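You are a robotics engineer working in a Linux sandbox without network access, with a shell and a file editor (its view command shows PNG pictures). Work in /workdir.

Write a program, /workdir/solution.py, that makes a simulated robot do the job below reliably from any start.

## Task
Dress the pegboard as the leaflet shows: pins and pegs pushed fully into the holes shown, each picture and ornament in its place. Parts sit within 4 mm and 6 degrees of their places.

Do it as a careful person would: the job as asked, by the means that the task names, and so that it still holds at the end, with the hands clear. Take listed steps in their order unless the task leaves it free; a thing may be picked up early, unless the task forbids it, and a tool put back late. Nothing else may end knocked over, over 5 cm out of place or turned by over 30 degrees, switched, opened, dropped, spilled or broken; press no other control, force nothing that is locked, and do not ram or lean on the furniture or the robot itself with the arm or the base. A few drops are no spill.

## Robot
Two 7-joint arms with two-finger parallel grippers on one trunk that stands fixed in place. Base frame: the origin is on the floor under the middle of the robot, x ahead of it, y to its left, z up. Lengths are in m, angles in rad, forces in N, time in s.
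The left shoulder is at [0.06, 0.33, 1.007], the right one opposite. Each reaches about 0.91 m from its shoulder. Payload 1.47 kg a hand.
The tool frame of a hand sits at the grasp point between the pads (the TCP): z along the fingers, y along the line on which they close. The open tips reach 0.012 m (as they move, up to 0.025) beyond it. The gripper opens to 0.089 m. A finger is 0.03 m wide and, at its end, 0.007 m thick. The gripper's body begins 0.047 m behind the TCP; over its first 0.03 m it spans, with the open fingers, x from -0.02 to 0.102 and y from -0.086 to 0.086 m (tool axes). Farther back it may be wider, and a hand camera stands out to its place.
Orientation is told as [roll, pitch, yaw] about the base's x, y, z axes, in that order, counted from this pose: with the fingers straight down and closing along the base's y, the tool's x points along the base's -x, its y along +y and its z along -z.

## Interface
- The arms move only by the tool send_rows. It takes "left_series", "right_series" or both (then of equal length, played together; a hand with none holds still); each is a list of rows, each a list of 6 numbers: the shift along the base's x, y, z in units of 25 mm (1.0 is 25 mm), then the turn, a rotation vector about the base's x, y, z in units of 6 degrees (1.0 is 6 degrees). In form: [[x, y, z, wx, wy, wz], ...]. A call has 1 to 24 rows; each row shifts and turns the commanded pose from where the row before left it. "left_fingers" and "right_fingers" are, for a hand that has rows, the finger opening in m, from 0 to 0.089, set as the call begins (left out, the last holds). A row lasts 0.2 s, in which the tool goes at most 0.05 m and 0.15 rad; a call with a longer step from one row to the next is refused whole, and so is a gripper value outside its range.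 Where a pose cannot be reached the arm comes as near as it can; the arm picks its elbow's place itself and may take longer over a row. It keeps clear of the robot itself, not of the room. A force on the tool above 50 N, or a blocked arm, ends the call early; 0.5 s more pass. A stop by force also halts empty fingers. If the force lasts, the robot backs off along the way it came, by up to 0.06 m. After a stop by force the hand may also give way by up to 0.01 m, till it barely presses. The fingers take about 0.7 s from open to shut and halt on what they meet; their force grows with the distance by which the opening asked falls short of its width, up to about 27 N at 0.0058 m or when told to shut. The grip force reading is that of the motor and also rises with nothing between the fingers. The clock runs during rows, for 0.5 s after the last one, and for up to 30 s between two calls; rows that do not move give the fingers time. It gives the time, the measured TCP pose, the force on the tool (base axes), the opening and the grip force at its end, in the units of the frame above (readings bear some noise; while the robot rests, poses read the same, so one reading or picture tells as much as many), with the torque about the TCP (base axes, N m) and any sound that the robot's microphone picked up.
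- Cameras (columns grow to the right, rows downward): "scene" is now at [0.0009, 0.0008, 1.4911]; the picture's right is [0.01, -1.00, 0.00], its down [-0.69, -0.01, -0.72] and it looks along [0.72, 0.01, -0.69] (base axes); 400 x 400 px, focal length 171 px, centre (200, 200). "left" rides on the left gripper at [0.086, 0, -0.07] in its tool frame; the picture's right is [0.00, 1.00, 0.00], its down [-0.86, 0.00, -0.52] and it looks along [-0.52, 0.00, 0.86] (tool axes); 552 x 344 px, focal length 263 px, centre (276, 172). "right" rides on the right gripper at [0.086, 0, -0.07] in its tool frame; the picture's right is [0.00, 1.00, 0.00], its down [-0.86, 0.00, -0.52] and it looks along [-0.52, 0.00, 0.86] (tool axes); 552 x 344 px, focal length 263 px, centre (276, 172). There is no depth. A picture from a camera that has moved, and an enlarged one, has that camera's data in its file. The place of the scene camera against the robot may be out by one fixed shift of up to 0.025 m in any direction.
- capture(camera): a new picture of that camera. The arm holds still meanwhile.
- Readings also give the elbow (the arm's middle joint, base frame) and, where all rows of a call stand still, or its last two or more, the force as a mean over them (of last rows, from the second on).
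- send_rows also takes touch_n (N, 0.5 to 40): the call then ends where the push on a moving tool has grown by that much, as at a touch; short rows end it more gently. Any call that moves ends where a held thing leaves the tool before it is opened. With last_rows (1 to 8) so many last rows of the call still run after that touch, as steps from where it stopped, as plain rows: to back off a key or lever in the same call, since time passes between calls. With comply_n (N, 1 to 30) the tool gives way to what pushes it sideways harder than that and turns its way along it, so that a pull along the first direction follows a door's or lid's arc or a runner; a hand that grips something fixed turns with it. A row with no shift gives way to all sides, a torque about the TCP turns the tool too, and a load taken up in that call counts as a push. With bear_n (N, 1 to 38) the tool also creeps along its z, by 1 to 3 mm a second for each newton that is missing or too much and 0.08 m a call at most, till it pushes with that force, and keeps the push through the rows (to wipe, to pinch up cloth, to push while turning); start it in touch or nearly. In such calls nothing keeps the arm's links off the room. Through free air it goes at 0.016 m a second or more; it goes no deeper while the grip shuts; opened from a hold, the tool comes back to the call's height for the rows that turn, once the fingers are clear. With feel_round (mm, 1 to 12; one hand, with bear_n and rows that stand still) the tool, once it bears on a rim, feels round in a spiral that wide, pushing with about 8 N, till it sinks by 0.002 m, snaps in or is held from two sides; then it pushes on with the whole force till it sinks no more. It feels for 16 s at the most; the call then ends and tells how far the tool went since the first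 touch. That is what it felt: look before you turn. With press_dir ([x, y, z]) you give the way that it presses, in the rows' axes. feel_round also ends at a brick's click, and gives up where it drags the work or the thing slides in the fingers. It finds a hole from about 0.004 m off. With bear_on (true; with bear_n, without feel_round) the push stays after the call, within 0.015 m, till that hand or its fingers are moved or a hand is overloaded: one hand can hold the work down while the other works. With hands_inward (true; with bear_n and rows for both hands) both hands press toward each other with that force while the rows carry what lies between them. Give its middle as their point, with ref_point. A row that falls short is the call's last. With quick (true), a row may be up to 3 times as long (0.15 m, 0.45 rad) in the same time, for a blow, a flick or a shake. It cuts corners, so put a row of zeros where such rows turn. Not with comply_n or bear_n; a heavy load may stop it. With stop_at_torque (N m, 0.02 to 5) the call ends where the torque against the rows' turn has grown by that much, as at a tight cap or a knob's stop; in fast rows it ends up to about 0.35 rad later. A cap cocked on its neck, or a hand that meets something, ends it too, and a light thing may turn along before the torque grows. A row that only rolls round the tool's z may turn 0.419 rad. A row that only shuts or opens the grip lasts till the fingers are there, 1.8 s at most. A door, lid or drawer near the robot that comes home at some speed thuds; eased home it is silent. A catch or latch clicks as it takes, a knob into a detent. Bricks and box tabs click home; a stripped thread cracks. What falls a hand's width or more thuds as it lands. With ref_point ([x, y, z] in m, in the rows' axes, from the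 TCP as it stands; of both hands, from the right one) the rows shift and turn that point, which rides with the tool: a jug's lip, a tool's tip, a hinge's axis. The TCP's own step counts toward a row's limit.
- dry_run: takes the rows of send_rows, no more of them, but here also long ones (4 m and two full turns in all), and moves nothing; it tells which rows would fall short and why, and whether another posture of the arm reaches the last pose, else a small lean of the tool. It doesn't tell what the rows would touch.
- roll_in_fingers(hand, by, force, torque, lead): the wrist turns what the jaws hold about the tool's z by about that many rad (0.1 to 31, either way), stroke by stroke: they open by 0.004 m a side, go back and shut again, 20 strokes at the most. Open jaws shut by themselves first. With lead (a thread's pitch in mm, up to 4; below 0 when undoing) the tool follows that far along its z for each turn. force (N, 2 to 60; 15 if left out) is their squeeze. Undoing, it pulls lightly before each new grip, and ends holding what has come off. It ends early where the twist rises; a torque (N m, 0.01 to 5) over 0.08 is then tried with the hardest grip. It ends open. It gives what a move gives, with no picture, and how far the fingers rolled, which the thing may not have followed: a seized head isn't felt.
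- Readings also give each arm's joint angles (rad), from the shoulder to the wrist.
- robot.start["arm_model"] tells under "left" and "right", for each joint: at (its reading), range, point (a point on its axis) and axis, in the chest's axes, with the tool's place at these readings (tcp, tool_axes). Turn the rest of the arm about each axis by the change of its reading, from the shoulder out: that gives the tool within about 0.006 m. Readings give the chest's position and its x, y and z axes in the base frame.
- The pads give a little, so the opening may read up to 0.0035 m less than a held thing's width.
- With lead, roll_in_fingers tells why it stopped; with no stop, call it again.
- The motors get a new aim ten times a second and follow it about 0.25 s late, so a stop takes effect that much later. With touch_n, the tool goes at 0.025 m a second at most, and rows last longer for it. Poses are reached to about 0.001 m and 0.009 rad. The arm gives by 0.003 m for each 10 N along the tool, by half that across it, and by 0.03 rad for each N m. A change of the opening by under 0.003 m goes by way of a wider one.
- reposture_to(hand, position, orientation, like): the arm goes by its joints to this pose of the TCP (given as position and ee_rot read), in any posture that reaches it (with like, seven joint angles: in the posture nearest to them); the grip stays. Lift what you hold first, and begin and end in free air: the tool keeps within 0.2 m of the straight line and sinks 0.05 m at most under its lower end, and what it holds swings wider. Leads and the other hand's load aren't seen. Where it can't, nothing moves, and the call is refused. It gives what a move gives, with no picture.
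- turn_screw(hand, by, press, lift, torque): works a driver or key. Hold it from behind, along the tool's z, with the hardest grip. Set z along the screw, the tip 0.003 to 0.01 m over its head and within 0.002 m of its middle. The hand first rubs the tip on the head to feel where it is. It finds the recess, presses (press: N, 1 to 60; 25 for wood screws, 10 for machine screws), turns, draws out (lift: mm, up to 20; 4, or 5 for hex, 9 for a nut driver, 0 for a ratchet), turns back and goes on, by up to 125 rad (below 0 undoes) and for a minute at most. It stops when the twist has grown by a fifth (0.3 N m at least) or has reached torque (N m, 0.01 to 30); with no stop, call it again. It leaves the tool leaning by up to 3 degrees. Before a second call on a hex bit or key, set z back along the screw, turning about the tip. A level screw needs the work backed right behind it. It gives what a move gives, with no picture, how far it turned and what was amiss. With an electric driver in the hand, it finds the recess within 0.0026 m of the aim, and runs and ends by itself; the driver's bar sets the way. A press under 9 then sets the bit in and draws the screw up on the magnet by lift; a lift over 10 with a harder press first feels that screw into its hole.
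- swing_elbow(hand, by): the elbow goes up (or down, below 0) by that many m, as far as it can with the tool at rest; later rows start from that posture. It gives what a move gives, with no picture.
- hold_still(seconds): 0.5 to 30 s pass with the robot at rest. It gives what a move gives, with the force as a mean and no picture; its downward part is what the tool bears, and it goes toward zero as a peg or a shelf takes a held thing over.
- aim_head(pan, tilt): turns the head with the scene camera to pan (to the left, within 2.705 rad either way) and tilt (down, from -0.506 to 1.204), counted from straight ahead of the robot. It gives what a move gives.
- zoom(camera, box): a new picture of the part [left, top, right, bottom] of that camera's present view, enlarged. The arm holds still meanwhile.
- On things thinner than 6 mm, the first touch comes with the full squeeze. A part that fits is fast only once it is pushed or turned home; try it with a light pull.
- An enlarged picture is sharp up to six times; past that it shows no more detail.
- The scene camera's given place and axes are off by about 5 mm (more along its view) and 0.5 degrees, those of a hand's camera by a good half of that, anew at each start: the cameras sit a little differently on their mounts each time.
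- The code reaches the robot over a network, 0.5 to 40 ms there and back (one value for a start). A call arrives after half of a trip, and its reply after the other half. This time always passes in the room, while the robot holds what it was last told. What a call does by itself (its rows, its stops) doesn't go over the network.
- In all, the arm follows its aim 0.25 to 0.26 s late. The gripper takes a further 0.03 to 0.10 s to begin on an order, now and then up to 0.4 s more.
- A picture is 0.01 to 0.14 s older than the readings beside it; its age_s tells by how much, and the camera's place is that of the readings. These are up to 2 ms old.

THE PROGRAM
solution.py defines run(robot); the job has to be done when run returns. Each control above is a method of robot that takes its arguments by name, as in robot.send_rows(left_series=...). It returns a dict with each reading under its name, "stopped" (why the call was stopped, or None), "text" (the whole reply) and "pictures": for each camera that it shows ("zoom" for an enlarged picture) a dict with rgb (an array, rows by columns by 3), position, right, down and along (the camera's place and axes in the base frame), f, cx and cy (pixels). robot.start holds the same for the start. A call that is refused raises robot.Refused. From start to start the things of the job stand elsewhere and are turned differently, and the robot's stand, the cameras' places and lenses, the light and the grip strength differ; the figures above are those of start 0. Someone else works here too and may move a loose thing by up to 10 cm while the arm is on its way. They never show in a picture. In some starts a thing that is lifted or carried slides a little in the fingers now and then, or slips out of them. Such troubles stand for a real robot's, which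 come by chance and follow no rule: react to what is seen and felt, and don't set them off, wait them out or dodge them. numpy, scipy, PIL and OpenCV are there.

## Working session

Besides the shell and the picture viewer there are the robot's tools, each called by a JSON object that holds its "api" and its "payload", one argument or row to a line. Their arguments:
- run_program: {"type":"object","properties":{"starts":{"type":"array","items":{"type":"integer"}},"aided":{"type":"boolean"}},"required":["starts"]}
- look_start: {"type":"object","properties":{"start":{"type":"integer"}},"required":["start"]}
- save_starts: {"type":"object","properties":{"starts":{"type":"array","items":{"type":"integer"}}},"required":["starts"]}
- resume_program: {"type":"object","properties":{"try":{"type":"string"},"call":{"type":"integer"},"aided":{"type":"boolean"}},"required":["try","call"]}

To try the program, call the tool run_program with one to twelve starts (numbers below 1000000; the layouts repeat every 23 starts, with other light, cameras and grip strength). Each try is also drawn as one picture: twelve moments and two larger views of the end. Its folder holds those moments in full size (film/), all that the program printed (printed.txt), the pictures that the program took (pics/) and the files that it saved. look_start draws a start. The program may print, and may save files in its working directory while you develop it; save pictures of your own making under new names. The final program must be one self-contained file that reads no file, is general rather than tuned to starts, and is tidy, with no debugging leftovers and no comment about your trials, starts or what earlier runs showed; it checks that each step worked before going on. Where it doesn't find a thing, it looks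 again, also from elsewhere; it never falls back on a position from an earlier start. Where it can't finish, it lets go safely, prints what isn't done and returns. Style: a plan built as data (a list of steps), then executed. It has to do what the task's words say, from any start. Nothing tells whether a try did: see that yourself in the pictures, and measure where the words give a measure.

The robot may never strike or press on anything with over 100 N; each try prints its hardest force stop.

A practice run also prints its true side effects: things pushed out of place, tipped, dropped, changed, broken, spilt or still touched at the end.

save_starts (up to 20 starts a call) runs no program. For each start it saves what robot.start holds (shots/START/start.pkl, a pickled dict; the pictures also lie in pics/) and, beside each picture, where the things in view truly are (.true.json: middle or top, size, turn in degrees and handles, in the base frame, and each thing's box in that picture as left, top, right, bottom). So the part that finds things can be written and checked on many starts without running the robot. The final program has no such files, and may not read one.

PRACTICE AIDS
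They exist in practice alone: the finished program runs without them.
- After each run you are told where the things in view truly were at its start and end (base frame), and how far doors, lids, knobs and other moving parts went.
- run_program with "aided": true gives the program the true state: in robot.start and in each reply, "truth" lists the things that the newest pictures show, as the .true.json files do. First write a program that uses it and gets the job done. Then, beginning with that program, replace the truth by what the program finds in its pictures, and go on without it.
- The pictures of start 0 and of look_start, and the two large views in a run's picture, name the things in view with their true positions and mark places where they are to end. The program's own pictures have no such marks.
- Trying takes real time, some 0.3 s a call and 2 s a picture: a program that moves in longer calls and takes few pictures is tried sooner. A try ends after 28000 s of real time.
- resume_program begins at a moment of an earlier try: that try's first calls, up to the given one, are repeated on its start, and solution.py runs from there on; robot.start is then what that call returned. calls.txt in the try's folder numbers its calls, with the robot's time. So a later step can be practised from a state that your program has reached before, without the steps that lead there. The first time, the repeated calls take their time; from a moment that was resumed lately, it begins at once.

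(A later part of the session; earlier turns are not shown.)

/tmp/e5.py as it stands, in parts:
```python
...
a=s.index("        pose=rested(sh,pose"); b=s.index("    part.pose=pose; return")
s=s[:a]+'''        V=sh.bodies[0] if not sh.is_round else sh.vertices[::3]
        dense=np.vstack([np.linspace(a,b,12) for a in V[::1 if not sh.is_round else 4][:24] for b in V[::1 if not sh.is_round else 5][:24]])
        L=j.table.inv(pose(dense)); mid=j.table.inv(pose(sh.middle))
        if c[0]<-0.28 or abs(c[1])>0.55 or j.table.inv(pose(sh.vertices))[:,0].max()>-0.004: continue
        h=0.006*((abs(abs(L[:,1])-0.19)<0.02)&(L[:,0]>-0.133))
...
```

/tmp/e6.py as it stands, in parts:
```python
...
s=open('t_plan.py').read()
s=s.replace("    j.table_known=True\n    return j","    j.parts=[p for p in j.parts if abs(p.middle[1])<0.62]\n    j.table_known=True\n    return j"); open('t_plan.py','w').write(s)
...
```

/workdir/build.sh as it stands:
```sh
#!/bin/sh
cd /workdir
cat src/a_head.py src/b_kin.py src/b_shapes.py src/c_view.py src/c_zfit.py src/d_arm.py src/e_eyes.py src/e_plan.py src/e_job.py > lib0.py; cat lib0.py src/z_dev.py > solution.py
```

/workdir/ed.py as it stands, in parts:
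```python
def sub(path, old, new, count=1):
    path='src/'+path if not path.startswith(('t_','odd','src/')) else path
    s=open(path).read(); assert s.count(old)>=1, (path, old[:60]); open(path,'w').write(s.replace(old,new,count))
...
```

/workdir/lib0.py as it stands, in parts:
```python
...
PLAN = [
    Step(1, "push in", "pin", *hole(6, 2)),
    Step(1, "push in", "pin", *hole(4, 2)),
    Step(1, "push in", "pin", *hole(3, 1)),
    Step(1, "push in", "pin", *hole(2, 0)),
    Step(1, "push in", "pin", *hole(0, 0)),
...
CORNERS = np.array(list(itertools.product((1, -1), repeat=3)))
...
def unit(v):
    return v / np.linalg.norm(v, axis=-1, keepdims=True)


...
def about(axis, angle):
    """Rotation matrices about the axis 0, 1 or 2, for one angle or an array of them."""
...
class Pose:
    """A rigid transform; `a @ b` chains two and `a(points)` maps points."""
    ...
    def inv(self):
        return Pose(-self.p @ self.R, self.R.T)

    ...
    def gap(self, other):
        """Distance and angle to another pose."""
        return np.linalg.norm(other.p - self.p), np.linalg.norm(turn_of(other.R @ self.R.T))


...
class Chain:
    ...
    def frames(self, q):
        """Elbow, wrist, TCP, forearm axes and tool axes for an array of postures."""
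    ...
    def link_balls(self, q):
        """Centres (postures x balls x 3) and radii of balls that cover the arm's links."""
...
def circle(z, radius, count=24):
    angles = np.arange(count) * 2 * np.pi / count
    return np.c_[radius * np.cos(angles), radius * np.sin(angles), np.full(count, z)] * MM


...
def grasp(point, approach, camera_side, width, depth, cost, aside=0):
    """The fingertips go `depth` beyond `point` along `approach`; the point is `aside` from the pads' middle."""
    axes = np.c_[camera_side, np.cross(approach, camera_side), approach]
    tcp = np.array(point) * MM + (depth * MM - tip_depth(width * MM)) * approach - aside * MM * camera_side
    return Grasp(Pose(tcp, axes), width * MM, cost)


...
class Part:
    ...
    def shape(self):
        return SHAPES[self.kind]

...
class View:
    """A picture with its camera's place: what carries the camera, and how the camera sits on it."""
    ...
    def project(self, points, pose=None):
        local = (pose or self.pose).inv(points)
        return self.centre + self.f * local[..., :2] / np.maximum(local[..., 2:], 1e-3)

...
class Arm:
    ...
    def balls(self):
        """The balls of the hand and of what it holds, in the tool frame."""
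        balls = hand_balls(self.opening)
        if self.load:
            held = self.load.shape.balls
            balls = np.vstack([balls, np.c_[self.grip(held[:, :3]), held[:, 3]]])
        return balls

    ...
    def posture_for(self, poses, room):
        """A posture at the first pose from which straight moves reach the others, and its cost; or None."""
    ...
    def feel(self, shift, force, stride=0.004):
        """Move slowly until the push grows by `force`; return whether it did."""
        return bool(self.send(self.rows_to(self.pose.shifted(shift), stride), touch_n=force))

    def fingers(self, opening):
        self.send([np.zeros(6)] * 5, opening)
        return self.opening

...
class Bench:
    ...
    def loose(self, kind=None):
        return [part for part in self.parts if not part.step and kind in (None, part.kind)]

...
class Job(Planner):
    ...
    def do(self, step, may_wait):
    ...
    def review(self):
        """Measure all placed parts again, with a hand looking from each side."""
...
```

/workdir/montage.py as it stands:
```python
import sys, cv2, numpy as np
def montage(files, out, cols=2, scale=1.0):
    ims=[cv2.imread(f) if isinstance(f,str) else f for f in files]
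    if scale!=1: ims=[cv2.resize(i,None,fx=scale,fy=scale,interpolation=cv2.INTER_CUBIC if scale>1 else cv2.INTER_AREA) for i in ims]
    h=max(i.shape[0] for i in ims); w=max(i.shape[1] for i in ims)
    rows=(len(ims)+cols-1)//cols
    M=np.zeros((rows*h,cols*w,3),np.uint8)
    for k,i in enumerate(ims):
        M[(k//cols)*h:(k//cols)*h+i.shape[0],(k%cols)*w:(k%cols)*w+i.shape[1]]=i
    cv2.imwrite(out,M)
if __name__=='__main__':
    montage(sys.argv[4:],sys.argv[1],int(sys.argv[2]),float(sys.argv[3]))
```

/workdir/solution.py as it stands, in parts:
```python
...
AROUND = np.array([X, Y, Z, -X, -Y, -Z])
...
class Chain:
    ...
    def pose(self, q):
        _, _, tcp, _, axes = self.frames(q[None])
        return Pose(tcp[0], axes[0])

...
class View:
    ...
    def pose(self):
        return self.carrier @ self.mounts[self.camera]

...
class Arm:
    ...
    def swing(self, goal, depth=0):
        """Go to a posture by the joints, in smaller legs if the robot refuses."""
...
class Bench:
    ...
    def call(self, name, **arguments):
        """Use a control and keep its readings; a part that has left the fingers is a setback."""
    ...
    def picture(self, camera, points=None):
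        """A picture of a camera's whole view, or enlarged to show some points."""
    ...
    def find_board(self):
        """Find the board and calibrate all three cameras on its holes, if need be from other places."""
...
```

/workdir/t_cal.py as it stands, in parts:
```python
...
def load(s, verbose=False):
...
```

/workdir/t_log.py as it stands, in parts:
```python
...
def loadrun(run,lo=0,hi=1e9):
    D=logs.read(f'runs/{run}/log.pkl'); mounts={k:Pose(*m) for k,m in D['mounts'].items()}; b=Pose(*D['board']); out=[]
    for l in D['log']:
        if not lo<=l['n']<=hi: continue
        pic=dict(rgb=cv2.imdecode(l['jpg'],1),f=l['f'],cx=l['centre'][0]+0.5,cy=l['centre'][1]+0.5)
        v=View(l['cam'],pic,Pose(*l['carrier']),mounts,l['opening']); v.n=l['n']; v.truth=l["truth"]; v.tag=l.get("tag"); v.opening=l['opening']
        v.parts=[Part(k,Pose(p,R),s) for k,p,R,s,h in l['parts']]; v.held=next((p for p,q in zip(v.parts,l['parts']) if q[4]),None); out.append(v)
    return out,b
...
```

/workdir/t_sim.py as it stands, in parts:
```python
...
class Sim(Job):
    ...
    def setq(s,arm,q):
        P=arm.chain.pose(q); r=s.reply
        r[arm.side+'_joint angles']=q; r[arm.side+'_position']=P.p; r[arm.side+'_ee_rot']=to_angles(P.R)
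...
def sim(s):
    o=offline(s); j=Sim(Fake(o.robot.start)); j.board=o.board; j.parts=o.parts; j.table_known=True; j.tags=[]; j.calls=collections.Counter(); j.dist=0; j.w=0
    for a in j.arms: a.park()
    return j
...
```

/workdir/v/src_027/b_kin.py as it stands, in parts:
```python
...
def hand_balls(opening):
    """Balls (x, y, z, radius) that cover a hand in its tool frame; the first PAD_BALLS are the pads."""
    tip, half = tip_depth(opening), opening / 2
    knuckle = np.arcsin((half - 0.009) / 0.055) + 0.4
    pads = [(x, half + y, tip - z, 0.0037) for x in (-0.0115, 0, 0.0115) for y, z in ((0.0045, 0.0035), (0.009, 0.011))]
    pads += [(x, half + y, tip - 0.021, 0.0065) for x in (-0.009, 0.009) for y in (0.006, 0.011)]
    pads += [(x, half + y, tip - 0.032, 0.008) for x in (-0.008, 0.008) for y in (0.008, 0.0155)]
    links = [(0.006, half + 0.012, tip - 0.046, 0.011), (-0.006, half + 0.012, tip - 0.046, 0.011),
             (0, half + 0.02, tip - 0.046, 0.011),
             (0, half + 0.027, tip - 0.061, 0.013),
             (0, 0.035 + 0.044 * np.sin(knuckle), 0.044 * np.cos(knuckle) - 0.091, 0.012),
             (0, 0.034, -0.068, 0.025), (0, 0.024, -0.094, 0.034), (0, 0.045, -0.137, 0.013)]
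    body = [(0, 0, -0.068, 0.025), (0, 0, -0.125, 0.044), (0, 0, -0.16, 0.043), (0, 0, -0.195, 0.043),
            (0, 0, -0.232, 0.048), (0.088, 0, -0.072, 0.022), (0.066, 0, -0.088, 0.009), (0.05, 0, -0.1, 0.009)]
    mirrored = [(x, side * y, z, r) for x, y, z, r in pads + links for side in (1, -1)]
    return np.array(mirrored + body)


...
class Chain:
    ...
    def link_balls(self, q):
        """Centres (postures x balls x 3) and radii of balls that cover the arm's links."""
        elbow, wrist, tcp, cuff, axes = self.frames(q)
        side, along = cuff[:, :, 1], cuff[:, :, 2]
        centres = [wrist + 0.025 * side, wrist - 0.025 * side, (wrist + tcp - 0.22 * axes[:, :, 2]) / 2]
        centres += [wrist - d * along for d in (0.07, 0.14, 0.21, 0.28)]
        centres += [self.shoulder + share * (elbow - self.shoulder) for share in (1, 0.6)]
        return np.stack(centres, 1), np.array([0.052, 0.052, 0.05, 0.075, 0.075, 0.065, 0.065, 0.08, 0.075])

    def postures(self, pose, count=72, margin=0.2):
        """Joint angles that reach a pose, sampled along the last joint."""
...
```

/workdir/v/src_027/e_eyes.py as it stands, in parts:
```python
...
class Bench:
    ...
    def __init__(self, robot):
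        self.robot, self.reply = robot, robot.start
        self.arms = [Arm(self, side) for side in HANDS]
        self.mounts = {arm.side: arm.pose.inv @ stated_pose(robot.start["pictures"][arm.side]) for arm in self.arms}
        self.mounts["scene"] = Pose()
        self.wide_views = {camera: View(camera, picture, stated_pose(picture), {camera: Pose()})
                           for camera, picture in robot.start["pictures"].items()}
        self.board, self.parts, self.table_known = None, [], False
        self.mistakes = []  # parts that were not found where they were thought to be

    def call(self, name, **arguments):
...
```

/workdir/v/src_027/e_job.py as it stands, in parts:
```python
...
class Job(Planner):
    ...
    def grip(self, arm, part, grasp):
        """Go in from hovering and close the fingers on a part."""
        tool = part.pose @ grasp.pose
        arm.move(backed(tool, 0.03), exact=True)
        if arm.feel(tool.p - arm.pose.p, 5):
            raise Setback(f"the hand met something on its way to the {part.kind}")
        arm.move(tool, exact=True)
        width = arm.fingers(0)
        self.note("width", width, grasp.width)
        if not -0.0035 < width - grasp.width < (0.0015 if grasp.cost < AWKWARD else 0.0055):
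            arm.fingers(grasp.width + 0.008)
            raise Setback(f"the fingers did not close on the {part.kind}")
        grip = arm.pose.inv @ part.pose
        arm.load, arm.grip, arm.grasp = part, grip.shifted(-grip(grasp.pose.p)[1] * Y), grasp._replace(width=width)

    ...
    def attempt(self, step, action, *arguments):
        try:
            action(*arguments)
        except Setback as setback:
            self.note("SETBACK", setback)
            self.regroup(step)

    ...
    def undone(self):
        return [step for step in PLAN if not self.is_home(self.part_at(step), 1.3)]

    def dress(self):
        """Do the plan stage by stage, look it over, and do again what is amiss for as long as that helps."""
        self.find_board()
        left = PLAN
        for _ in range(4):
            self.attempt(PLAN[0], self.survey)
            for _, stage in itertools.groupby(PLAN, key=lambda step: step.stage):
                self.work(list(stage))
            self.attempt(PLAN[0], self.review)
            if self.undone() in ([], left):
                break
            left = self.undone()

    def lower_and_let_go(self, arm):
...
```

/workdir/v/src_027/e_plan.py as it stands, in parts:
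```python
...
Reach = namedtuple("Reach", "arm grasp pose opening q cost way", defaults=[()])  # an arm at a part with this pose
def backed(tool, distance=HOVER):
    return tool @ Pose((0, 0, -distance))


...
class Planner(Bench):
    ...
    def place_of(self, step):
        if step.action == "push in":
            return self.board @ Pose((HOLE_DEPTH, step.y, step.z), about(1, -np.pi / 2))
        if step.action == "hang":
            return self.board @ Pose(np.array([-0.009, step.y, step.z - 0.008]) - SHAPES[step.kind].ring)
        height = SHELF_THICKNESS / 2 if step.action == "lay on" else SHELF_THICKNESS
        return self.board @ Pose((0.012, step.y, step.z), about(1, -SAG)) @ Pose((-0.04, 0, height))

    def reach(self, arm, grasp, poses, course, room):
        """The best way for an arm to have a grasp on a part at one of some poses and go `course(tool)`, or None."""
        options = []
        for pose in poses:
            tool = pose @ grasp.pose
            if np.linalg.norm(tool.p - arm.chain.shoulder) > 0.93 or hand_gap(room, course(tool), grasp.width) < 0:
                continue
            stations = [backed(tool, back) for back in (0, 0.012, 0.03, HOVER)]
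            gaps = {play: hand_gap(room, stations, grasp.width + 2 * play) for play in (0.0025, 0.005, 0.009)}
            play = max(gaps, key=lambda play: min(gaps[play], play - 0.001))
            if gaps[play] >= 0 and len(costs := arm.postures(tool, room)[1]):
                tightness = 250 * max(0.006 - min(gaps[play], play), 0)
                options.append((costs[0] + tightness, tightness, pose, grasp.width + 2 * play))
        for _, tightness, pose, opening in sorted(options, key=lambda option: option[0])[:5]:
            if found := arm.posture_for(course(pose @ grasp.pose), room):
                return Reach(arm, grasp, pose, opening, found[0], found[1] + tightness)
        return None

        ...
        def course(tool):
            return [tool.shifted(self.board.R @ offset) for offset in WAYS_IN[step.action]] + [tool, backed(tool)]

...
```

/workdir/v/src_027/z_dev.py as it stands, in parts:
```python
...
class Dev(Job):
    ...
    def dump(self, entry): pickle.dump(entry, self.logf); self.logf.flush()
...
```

View /workdir/v/a.png

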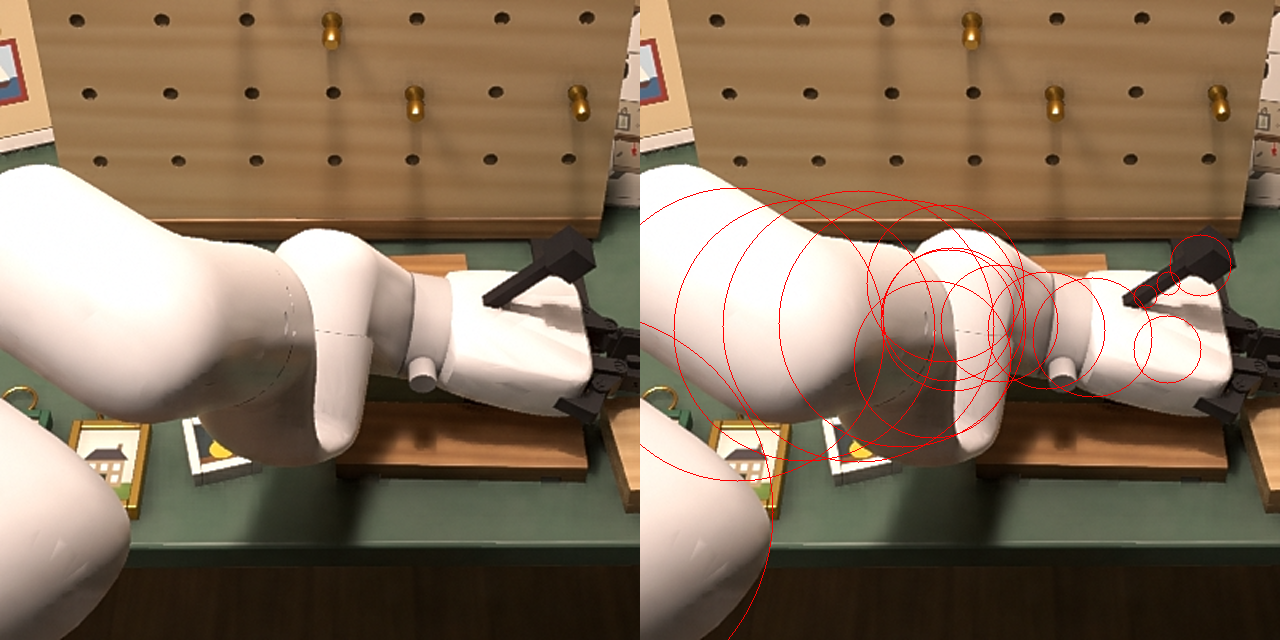

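```bash
cd /workdir && cat > t_q.py <<'E'
from t_sim import *
np.set_printoptions(precision=3,suppress=True)
j=sim(5); arm=j.arms[0]; c=arm.chain; print(c.upper,c.fore,c.hand,c.sign,j.arms[1].chain.sign,c.low,c.high)
rng=np.random.default_rng(0); Q=rng.uniform(c.low+0.3,c.high-0.3,(400000,7)); e,w,t,cuff,ax=c.frames(Q)
cost=np.linalg.norm(w-(0.40,-0.02,1.2),axis=1)+0.15*np.linalg.norm(cuff[:,:,2]-(0.3,-0.95,0),axis=1)+0.3*np.maximum(1.1-e[:,2],0)
for i in np.argsort(cost)[:4]: print(Q[i,:4],w[i],e[i],cuff[i,:,2])
E
OMP_NUM_THREADS=1 python t_q.py
```

```text
[0.053 0.    0.293] [-0.077  0.     0.342] [-0.076 -0.     0.247] -1.0 1.0 [-3.054 -2.025 -3.054 -0.052 -3.054 -1.658 -3.054] [3.054 2.059 3.054 3.159 3.054 3.107 3.054]
[-0.065  0.806  1.384  1.531] [ 0.411 -0.033  1.22 ] [0.281 0.293 1.203] [ 0.22  -0.97  -0.107]
[-0.061  0.716  1.264  1.554] [ 0.419 -0.024  1.213] [0.267 0.293 1.218] [ 0.296 -0.937 -0.186]
[-0.088  0.997  1.507  1.565] [ 0.42  -0.033  1.188] [0.311 0.3   1.163] [ 0.128 -0.991 -0.05 ]
[-0.145  0.861  1.465  1.709] [ 0.387 -0.026  1.185] [0.291 0.311 1.194] [ 0.107 -0.98  -0.169]
```

```bash
cd /workdir && ./build.sh && cat >> solution.py <<'E'

def run(robot):
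    j = Dev(robot); j.find_board(); arm = j.arms[0]; out = []
    j.call('aim_head', pan=0.0, tilt=0.6); j.call('hold_still', seconds=0.5); j.wide_views['scene'] = j.picture('scene')
    for q6, q5s in ((1.57, (0, 0.785, 1.57, 2.356, 2.9, -0.785, -1.57, -2.356)), (0.3, (-1.57, 0, 1.57, 2.9))):
        for q5 in q5s:
            q = np.array([-0.061, 0.716, 1.264, 1.554, q5, q6, 0.0])
            try: arm.swing(q)
            except Setback as e: print(e); continue
            j.call('hold_still', seconds=0.5)
            w = arm.chain.frames(arm.q[None])[1][0]
            v = j.picture('scene', w + 0.17 * AROUND)
            out.append((arm.q, v.rgb, v.f, v.centre, v.pose.p, v.pose.R))
    pickle.dump(out, open('wrist.pkl', 'wb'))
E
```

```text
(no output)
```

{"api": "run_program", "payload": {
  "starts": [5],
  "aided": true
}}

```text
start 5: the program ran to its end; ended at 103 s after 75 calls; force stops 0; side effects: none; picture: runs/030_start5/film.png
truly, at the start (base frame, m): black shelf peg middle [0.583, -0.118, 0.794], turned -90.0 degrees; black shelf peg middle [0.583, -0.166, 0.794], turned -90.0 degrees; black shelf peg middle [0.583, -0.214, 0.794], turned -90.0 degrees; black shelf peg middle [0.583, -0.262, 0.794], turned -90.0 degrees; little oak shelf middle [0.568, 0.066, 0.749], turned 93.0 degrees; little oak shelf middle [0.712, 0.165, 0.749], turned 82.0 degrees; brass picture pin middle [0.616, -0.049, 0.766], turned 65.0 degrees; black-framed fern miniature middle [0.647, 0.466, 0.748], turned -91.0 degrees; brass picture pin middle [0.762, -0.232, 0.766], turned 16.0 degrees; gold-framed house miniature middle [0.589, 0.286, 0.748], turned -102.0 degrees; brass picture pin middle [0.656, -0.09, 0.766], turned 76.0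 degrees; white-framed pear miniature middle [0.582, 0.201, 0.748], turned -91.0 degrees; brass picture pin middle [0.709, -0.255, 0.766], turned 177.0 degrees; red-framed boat miniature middle [0.599, 0.589, 0.748], turned -80.0 degrees; brass picture pin middle [0.671, -0.003, 0.766], turned -177.0 degrees; green-framed poppy miniature middle [0.58, 0.38, 0.748], turned -97.0 degrees
truly, at the end (base frame, m): black shelf peg middle [0.583, -0.118, 0.794], turned -90.0 degrees; black shelf peg middle [0.583, -0.166, 0.794], turned -90.0 degrees; black shelf peg middle [0.583, -0.214, 0.794], turned -90.0 degrees; black shelf peg middle [0.583, -0.262, 0.794], turned -90.0 degrees; little oak shelf middle [0.568, 0.066, 0.749], turned 93.0 degrees; little oak shelf middle [0.712, 0.165, 0.749], turned 82.0 degrees; brass picture pin middle [0.616, -0.049, 0.766], turned 65.0 degrees; black-framed fern miniature middle [0.647, 0.466, 0.748], turned -91.0 degrees; brass picture pin middle [0.762, -0.232, 0.766], turned 16.0 degrees; gold-framed house miniature middle [0.589, 0.286, 0.748], turned -102.0 degrees; brass picture pin middle [0.656, -0.09, 0.766], turned 76.0 degrees; white-framed pear miniature middle [0.582, 0.201, 0.748], turned -91.0 degrees; brass picture pin middle [0.709, -0.255, 0.766], turned 177.0 degrees; red-framed boat miniature middle [0.599, 0.589, 0.748], turned -80.0 degrees; brass picture pin middle [0.671, -0.003, 0.766], turned -177.0 degrees; green-framed poppy miniature middle [0.58, 0.38, 0.748], turned -97.0 degrees
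```

```bash
cd /workdir && cat > t_w.py <<'E'
from t_sim import *
from montage import montage
j=sim(5); arm=j.arms[0]; ims=[]
for q,rgb,f,centre,p,R in pickle.load(open('runs/030_start5/wrist.pkl','rb')):
    v=View('scene',dict(rgb=rgb,f=f,cx=centre[0]+.5,cy=centre[1]+.5),Pose(p,R),{'scene':Pose()}); j.setq(arm,q)
    B=arm.balls(); C=arm.pose(B[:,:3]); c,r=arm.chain.link_balls(q[None]); o=np.ascontiguousarray(rgb[:,:,::-1]); mask=np.zeros(o.shape[:2],np.uint8)
    U=unit(np.random.default_rng(0).normal(size=(300,3)))
    for P,rad in list(zip(C,B[:,3]))+list(zip(c[0],r)):
        if v.pose.inv(P)[2]>rad+0.02: cv2.fillConvexPoly(mask,cv2.convexHull(v.project(P+rad*U).clip(-9999,9999).astype(np.int32)),1)
    cv2.drawContours(o,cv2.findContours(mask,cv2.RETR_LIST,cv2.CHAIN_APPROX_NONE)[0],-1,(0,0,255),1)
    e,w,t,cuff,ax=arm.chain.frames(q[None]); hand=cuff[0]@about(1,q[5]); w=w[0]
    for d,col in ((cuff[0][:,1],(0,200,0)),(-hand[:,0],(255,0,0))):
        for k in range(0,3): cv2.circle(o,tuple(v.project(w+0.05*k*d).astype(int)),3,col,-1)
    cv2.putText(o,f'{q[4]:.1f} {q[5]:.1f}',(3,15),0,0.5,(255,255,0)); ims.append(o)
montage(ims,'v/a.png',4,0.9)
E
OMP_NUM_THREADS=1 python t_w.py
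```

```text
(no output)
```

View /workdir/v/a.png

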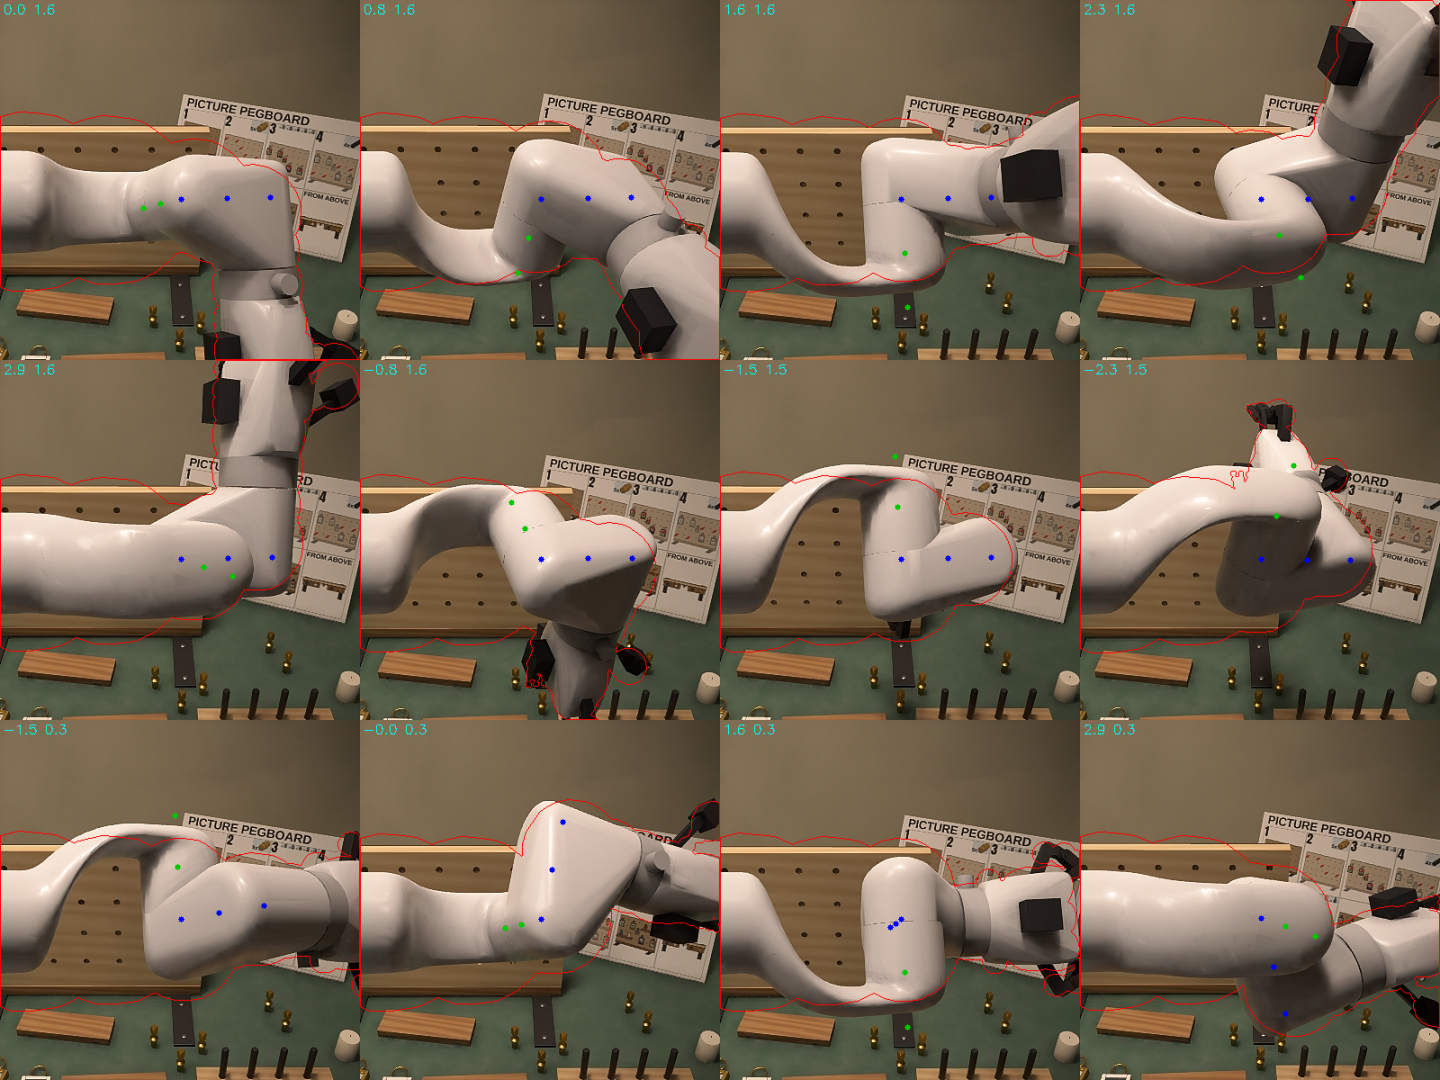

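```bash
cd /workdir && cat > t_q.py <<'E'
from t_sim import *
from montage import montage
from scipy.optimize import minimize
np.set_printoptions(precision=4,suppress=True)
j=sim(5); arm=j.arms[0]; D=[]
for k,(q,rgb,f,centre,p,R) in enumerate(pickle.load(open('runs/030_start5/wrist.pkl','rb'))):
    if k not in (0,1,2,3,4,5,9,10,11): continue
    v=View('scene',dict(rgb=rgb,f=f,cx=centre[0]+.5,cy=centre[1]+.5),Pose(p,R),{'scene':Pose()}); D.append((v,arm.chain.pose(q),k))
def hull(v,T,x): return cv2.convexHull((v.project(T(x[:3]+x[3:]*CORNERS))*16).astype(np.int32))
def cost(x):
    t=0
    for v,T,k in D:
        if k not in (1,2,3,4,10,11): continue
        m=np.zeros(v.rgb.shape[:2],np.uint8); cv2.fillConvexPoly(m,hull(v,T,x*0.001),255,cv2.LINE_AA,4)
        t-=(m/255*np.where(v.rgb.mean(2)<42,1,-1)).sum()
    return t
x=np.array([-48,0,-108,10,18,20.])
for _ in range(3): x=minimize(cost,x,method='Nelder-Mead',options=dict(initial_simplex=x+np.vstack([np.zeros(6),4*np.eye(6)]),maxfev=500)).x
print(x); ims=[]
for v,T,k in D:
    o=np.ascontiguousarray(v.rgb[:,:,::-1]); cv2.polylines(o,[hull(v,T,x*0.001)],True,(0,0,255),1,cv2.LINE_AA,4); c=v.project(T(x[:3]*0.001))
    ims.append(cv2.warpAffine(o,np.float32([[1.5,0,110-1.5*c[0]],[0,1.5,110-1.5*c[1]]]),(220,220)))
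montage(ims,'v/a.png',5,1)
E
OMP_NUM_THREADS=1 python t_q.py
```

```text
[-43.4798   0.1668 -99.336   10.6165  15.6227  17.4291]
```

View /workdir/v/a.png

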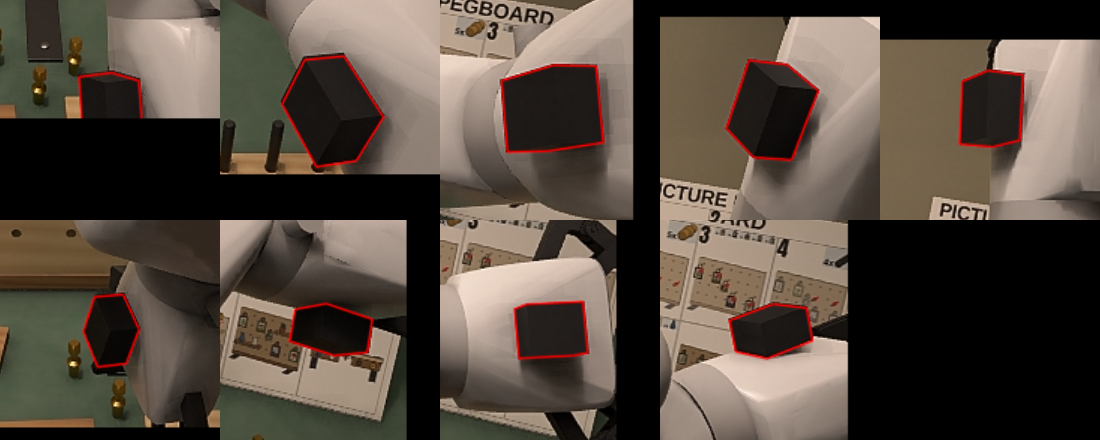

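```bash
cd /workdir && python - <<'E'
from ed import *
sub('b_kin.py','''(0, 0.024, -0.094, 0.034), (0, 0.045, -0.137, 0.013)]
''','''(0, 0.024, -0.094, 0.034), (0, 0.04, -0.155, 0.014),
             (-0.05, 0.0116, -0.086, 0.007), (-0.05, 0.0116, -0.113, 0.007), (-0.045, 0.005, -0.099, 0.012)]
''')
sub('b_kin.py','centres = [wrist + 0.025 * side, wrist - 0.025 * side,','centres = [wrist + 0.035 * side, wrist - 0.035 * side,')
sub('b_kin.py','[0.052, 0.052, 0.05, 0.075, 0.075, 0.065','[0.052, 0.052, 0.05, 0.08, 0.075, 0.065')
sub('e_eyes.py','''        self.mistakes = []  # parts that were not found where they were thought to be''','''        self.mistakes = []  # parts that were not found where they were thought to be
        self.mishaps = []  # tool poses at which a grip has failed''')
sub('e_plan.py','''            stations = [backed(tool, back)''','''            mishaps = sum(np.less(tool.gap(other), (0.015, 0.45)).all() for other in self.mishaps)
            stations = [backed(tool, back)''')
sub('e_plan.py','''            if gaps[play] >= 0 and len(costs := arm.postures(tool, room)[1]):
                tightness = 250 * max(0.006 - min(gaps[play], play), 0)
                options.append((costs[0] + tightness, tightness, pose, grasp.width + 2 * play))
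        for _, tightness, pose, opening in sorted(options, key=lambda option: option[0])[:5]:
            if found := arm.posture_for(course(pose @ grasp.pose), room):
                return Reach(arm, grasp, pose, opening, found[0], found[1] + tightness)''','''            if gaps[play] >= 0 and mishaps < 2 and len(costs := arm.postures(tool, room)[1]):
                risk = 250 * max(0.006 - min(gaps[play], play), 0) + mishaps
                options.append((costs[0] + risk, risk, pose, grasp.width + 2 * play))
        for _, risk, pose, opening in sorted(options, key=lambda option: option[0])[:5]:
            if found := arm.posture_for(course(pose @ grasp.pose), room):
                return Reach(arm, grasp, pose, opening, found[0], found[1] + risk)''')
sub('e_job.py','''        if arm.feel(tool.p - arm.pose.p, 5):
            raise''','''        if arm.feel(tool.p - arm.pose.p, 5):
            self.mishaps.append(tool)
            raise''')
sub('e_job.py','''            arm.fingers(grasp.width + 0.008)
''','''            self.mishaps.append(tool)
            arm.fingers(grasp.width + 0.008)
''')
sub('e_job.py','''            left = self.undone()
''','''            left, self.mishaps = self.undone(), []
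''')
E
./build.sh; cat > t_re.py <<'E'
"""Replan offline from a logged state: t_re.py run n step_index"""
from t_mc import *
from t_log import loadrun
def state(run,n):
    V,b=loadrun(run,n,n+60); v=V[0]; j=sim(5); j.board=b; j.parts=v.parts
    for p in j.parts:
        if p.step: p.step=min((s for s in PLAN if s.kind==p.kind),key=lambda s:np.linalg.norm(j.place_of(s).p-p.pose.p))
    return j
class Loud(Sim):
    def note(s,*a):
        if a[0] in('plan','shift','drag','meet'): print(' ',a[0],a[1].kind,*[f'| {p.arm.side} {p.grasp.cost:.1f}+{p.cost:.1f} open {p.opening*1e3:.0f} z{(p.pose@p.grasp.pose).R[:,2]} x{(p.pose@p.grasp.pose).R[:,0]}' for p in a[2:]])
    def drag(s,part,reach,shift): print('  from',part.middle,part.pose.R[:2,1],'by',shift); super().drag(part,reach,shift)
if __name__=='__main__':
    np.set_printoptions(precision=3)
    j=state(sys.argv[1],int(sys.argv[2])); j.__class__=Loud; t0=time.time(); print(attempt(j,PLAN[int(sys.argv[3])]),*j.tags,f'{time.time()-t0:.0f}s')
E
export OMP_NUM_THREADS=1; python t_re.py 027_start16 193 4;  for n in 724 766 812; do python t_re.py 027_start16 $n 15; done; python t_w.py; python - <<'E'
import cv2
im=cv2.imread('/workdir/v/a.png'); cv2.imwrite('/workdir/v/a.png',im[720:])
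E
```

```text
  shift pin | right 0.1+0.5 open 32 z[-0.259 -0.    -0.966] x[ 0.966  0.    -0.259]
  plan pin | left 0.1+0.4 open 32 z[ 0.    -0.259 -0.966] x[ 0.    -0.966  0.259]
True 11s
  drag shelf | left 0.0+0.4 open 88 z[ 0.523  0.    -0.853] x[-0.853 -0.    -0.523]
  from [0.742 0.009 0.749] [-0.035  0.999] by [-0.058  0.035  0.   ]
  plan shelf | right 0.1+1.1 open 74 z[ 0.  0. -1.] x[-0.035  0.999  0.   ]
  meet shelf | right 0.1+0.1 open 66 z[ 0.  0. -1.] x[-0.  1.  0.] | left 0.0+0.4 open 28 z[ 1. -0.  0.] x[0. 1. 0.]
True 14s
  drag shelf | left 0.0+0.5 open 88 z[ 0.296  0.    -0.955] x[0.955 0.    0.296]
  from [0.689 0.035 0.748] [-0.05   0.999] by [-0.     0.039  0.   ]
  plan shelf | left 0.1+1.3 open 74 z[-0.002  0.003 -1.   ] x[ 0.05  -0.999 -0.003]
  meet shelf | left 0.1+0.5 open 66 z[ 0. -0. -1.] x[0. 1. 0.] | right 0.0+0.4 open 28 z[1. 0. 0.] x[ 0. -1.  0.]
True 8s
  drag shelf | left 0.0+1.6 open 80 z[ 0.523  0.    -0.853] x[0.853 0.    0.523]
  from [0.737 0.09  0.748] [ 0.051 -0.999] by [-0.059 -0.     0.   ]
  plan shelf | left 0.1+0.7 open 74 z[-0.004  0.    -1.   ] x[-0.051  0.999  0.   ]
  meet shelf | left 0.1+0.2 open 66 z[-0. -0. -1.] x[ 1. -0.  0.] | right 0.0+0.6 open 28 z[0. 1. 0.] x[ 1. -0.  0.]
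True noroute1 11s
```

View /workdir/v/a.png

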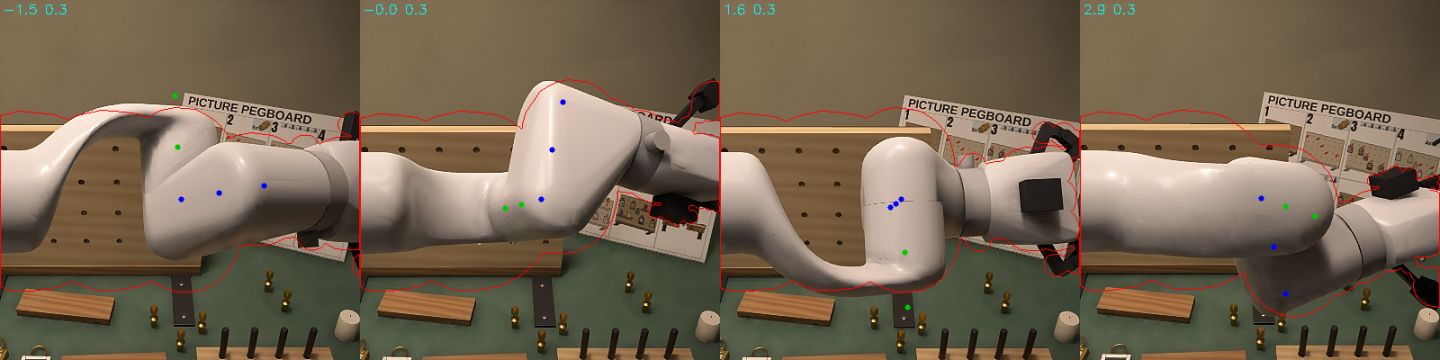

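```bash
cd /workdir && cat > t_all.py <<'E'
"""Dry run from the first survey of logged runs: t_all.py run..."""
from t_re import *
def whole(j):
    for _, stage in itertools.groupby(PLAN, key=lambda step: step.stage):
        stage=list(stage)
        for a in range(2):
            for step in stage:
                if any(p.step is step for p in j.parts): continue
                try: j.do(step,a==0)
                except Setback as e:
                    j.tags.append(f'[{step.kind}: {e}]'); part=next((x.load for x in j.arms if x.load),None) or next(iter(j.loose(step.kind)),None)
                    if part: part.step=step; part.pose=j.place_of(step)
                    for x in j.arms: x.load=None; j.setq(x,np.array(j.robot.start[x.side+'_joint angles']))
    j.review()
for run in sys.argv[1:]:
    n=int(next(l for l in open(f'runs/{run}/notes.txt') if 'SURVEY' in l).split()[0][1:])
    j=state(run,n+1); t0=time.time(); whole(j); print(run,f'{time.time()-t0:.0f}s',dict(j.calls),*j.tags,flush=True)
E
export OMP_NUM_THREADS=1; (timeout 570 python t_sim.py 0 1 2 3 4 5 7 8 > v/s1.txt 2>&1 & (timeout 570 sh -c 'python t_sim.py 9 10 11; python t_all.py 027_start12 027_start13 027_start14 027_start15 027_start16') > v/s2.txt 2>&1; wait); cat v/s1.txt v/s2.txt
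```

```text
0 17s {'reposture_to': 150, 'send_rows': 246} 178 0.2 MEET:shelf MEET:shelf
1 46s {'reposture_to': 160, 'send_rows': 275} 212 1.6 SHIFT:poppy MEET:shelf DRAG:shelf MEET:shelf noroute1
2 44s {'reposture_to': 159, 'send_rows': 269} 213 0.6 SHIFT:pin MEET:pin MEET:shelf MEET:shelf
3 23s {'reposture_to': 161, 'send_rows': 246} 199 0.3 MEET:shelf MEET:shelf
4 52s {'reposture_to': 162, 'send_rows': 271} 202 0.6 SHIFT:poppy MEET:shelf MEET:shelf SHIFT:jar
5 49s {'reposture_to': 157, 'send_rows': 266} 212 0.3 SHIFT:pin MEET:peg MEET:shelf MEET:shelf
7 48s {'reposture_to': 163, 'send_rows': 280} 220 0.5 SHIFT:poppy MEET:shelf MEET:shelf SHIFT:jar
8 51s {'reposture_to': 174, 'send_rows': 283} 211 0.5 SHIFT:poppy MEET:shelf MEET:shelf SHIFT:jar
9 42s {'reposture_to': 148, 'send_rows': 239} 207 0.2 MEET:shelf DRAG:shelf MEET:shelf SHIFT:candle
10 23s {'reposture_to': 161, 'send_rows': 261} 192 0.3 MEET:shelf MEET:shelf
11 20s {'reposture_to': 143, 'send_rows': 246} 177 0.2 MEET:shelf MEET:shelf
027_start12 46s {'reposture_to': 158, 'send_rows': 264} MEET:shelf DRAG:shelf MEET:shelf
027_start13 44s {'reposture_to': 178, 'send_rows': 275} SHIFT:poppy MEET:shelf DRAG:shelf MEET:shelf
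027_start14 51s {'reposture_to': 170, 'send_rows': 280} SHIFT:poppy MEET:shelf MEET:shelf SHIFT:jar
027_start15 79s {'reposture_to': 181, 'send_rows': 305} SHIFT:candle SHIFT:pin SHIFT:poppy MEET:shelf MEET:shelf SHIFT:jar
027_start16 51s {'reposture_to': 176, 'send_rows': 275} SHIFT:pin MEET:shelf DRAG:shelf MEET:shelf
```

```bash
cd /workdir && ./build.sh && rm -rf v/src_031 && cp -r src v/src_031 && python -c "import solution" && grep -c mishaps solution.py && tail -4 solution.py && ls runs | tail -8 && pgrep -af python | head
```

```text
7
        j.picture('scene', j.board([[0, -0.24, -0.25], [0, 0.24, 0.04]]))
    except Exception:
        j.say(traceback.format_exc()); print(traceback.format_exc()[-600:])

027_start12
027_start13
027_start14
027_start15
027_start16
028_start16
029_start16
030_start5
```

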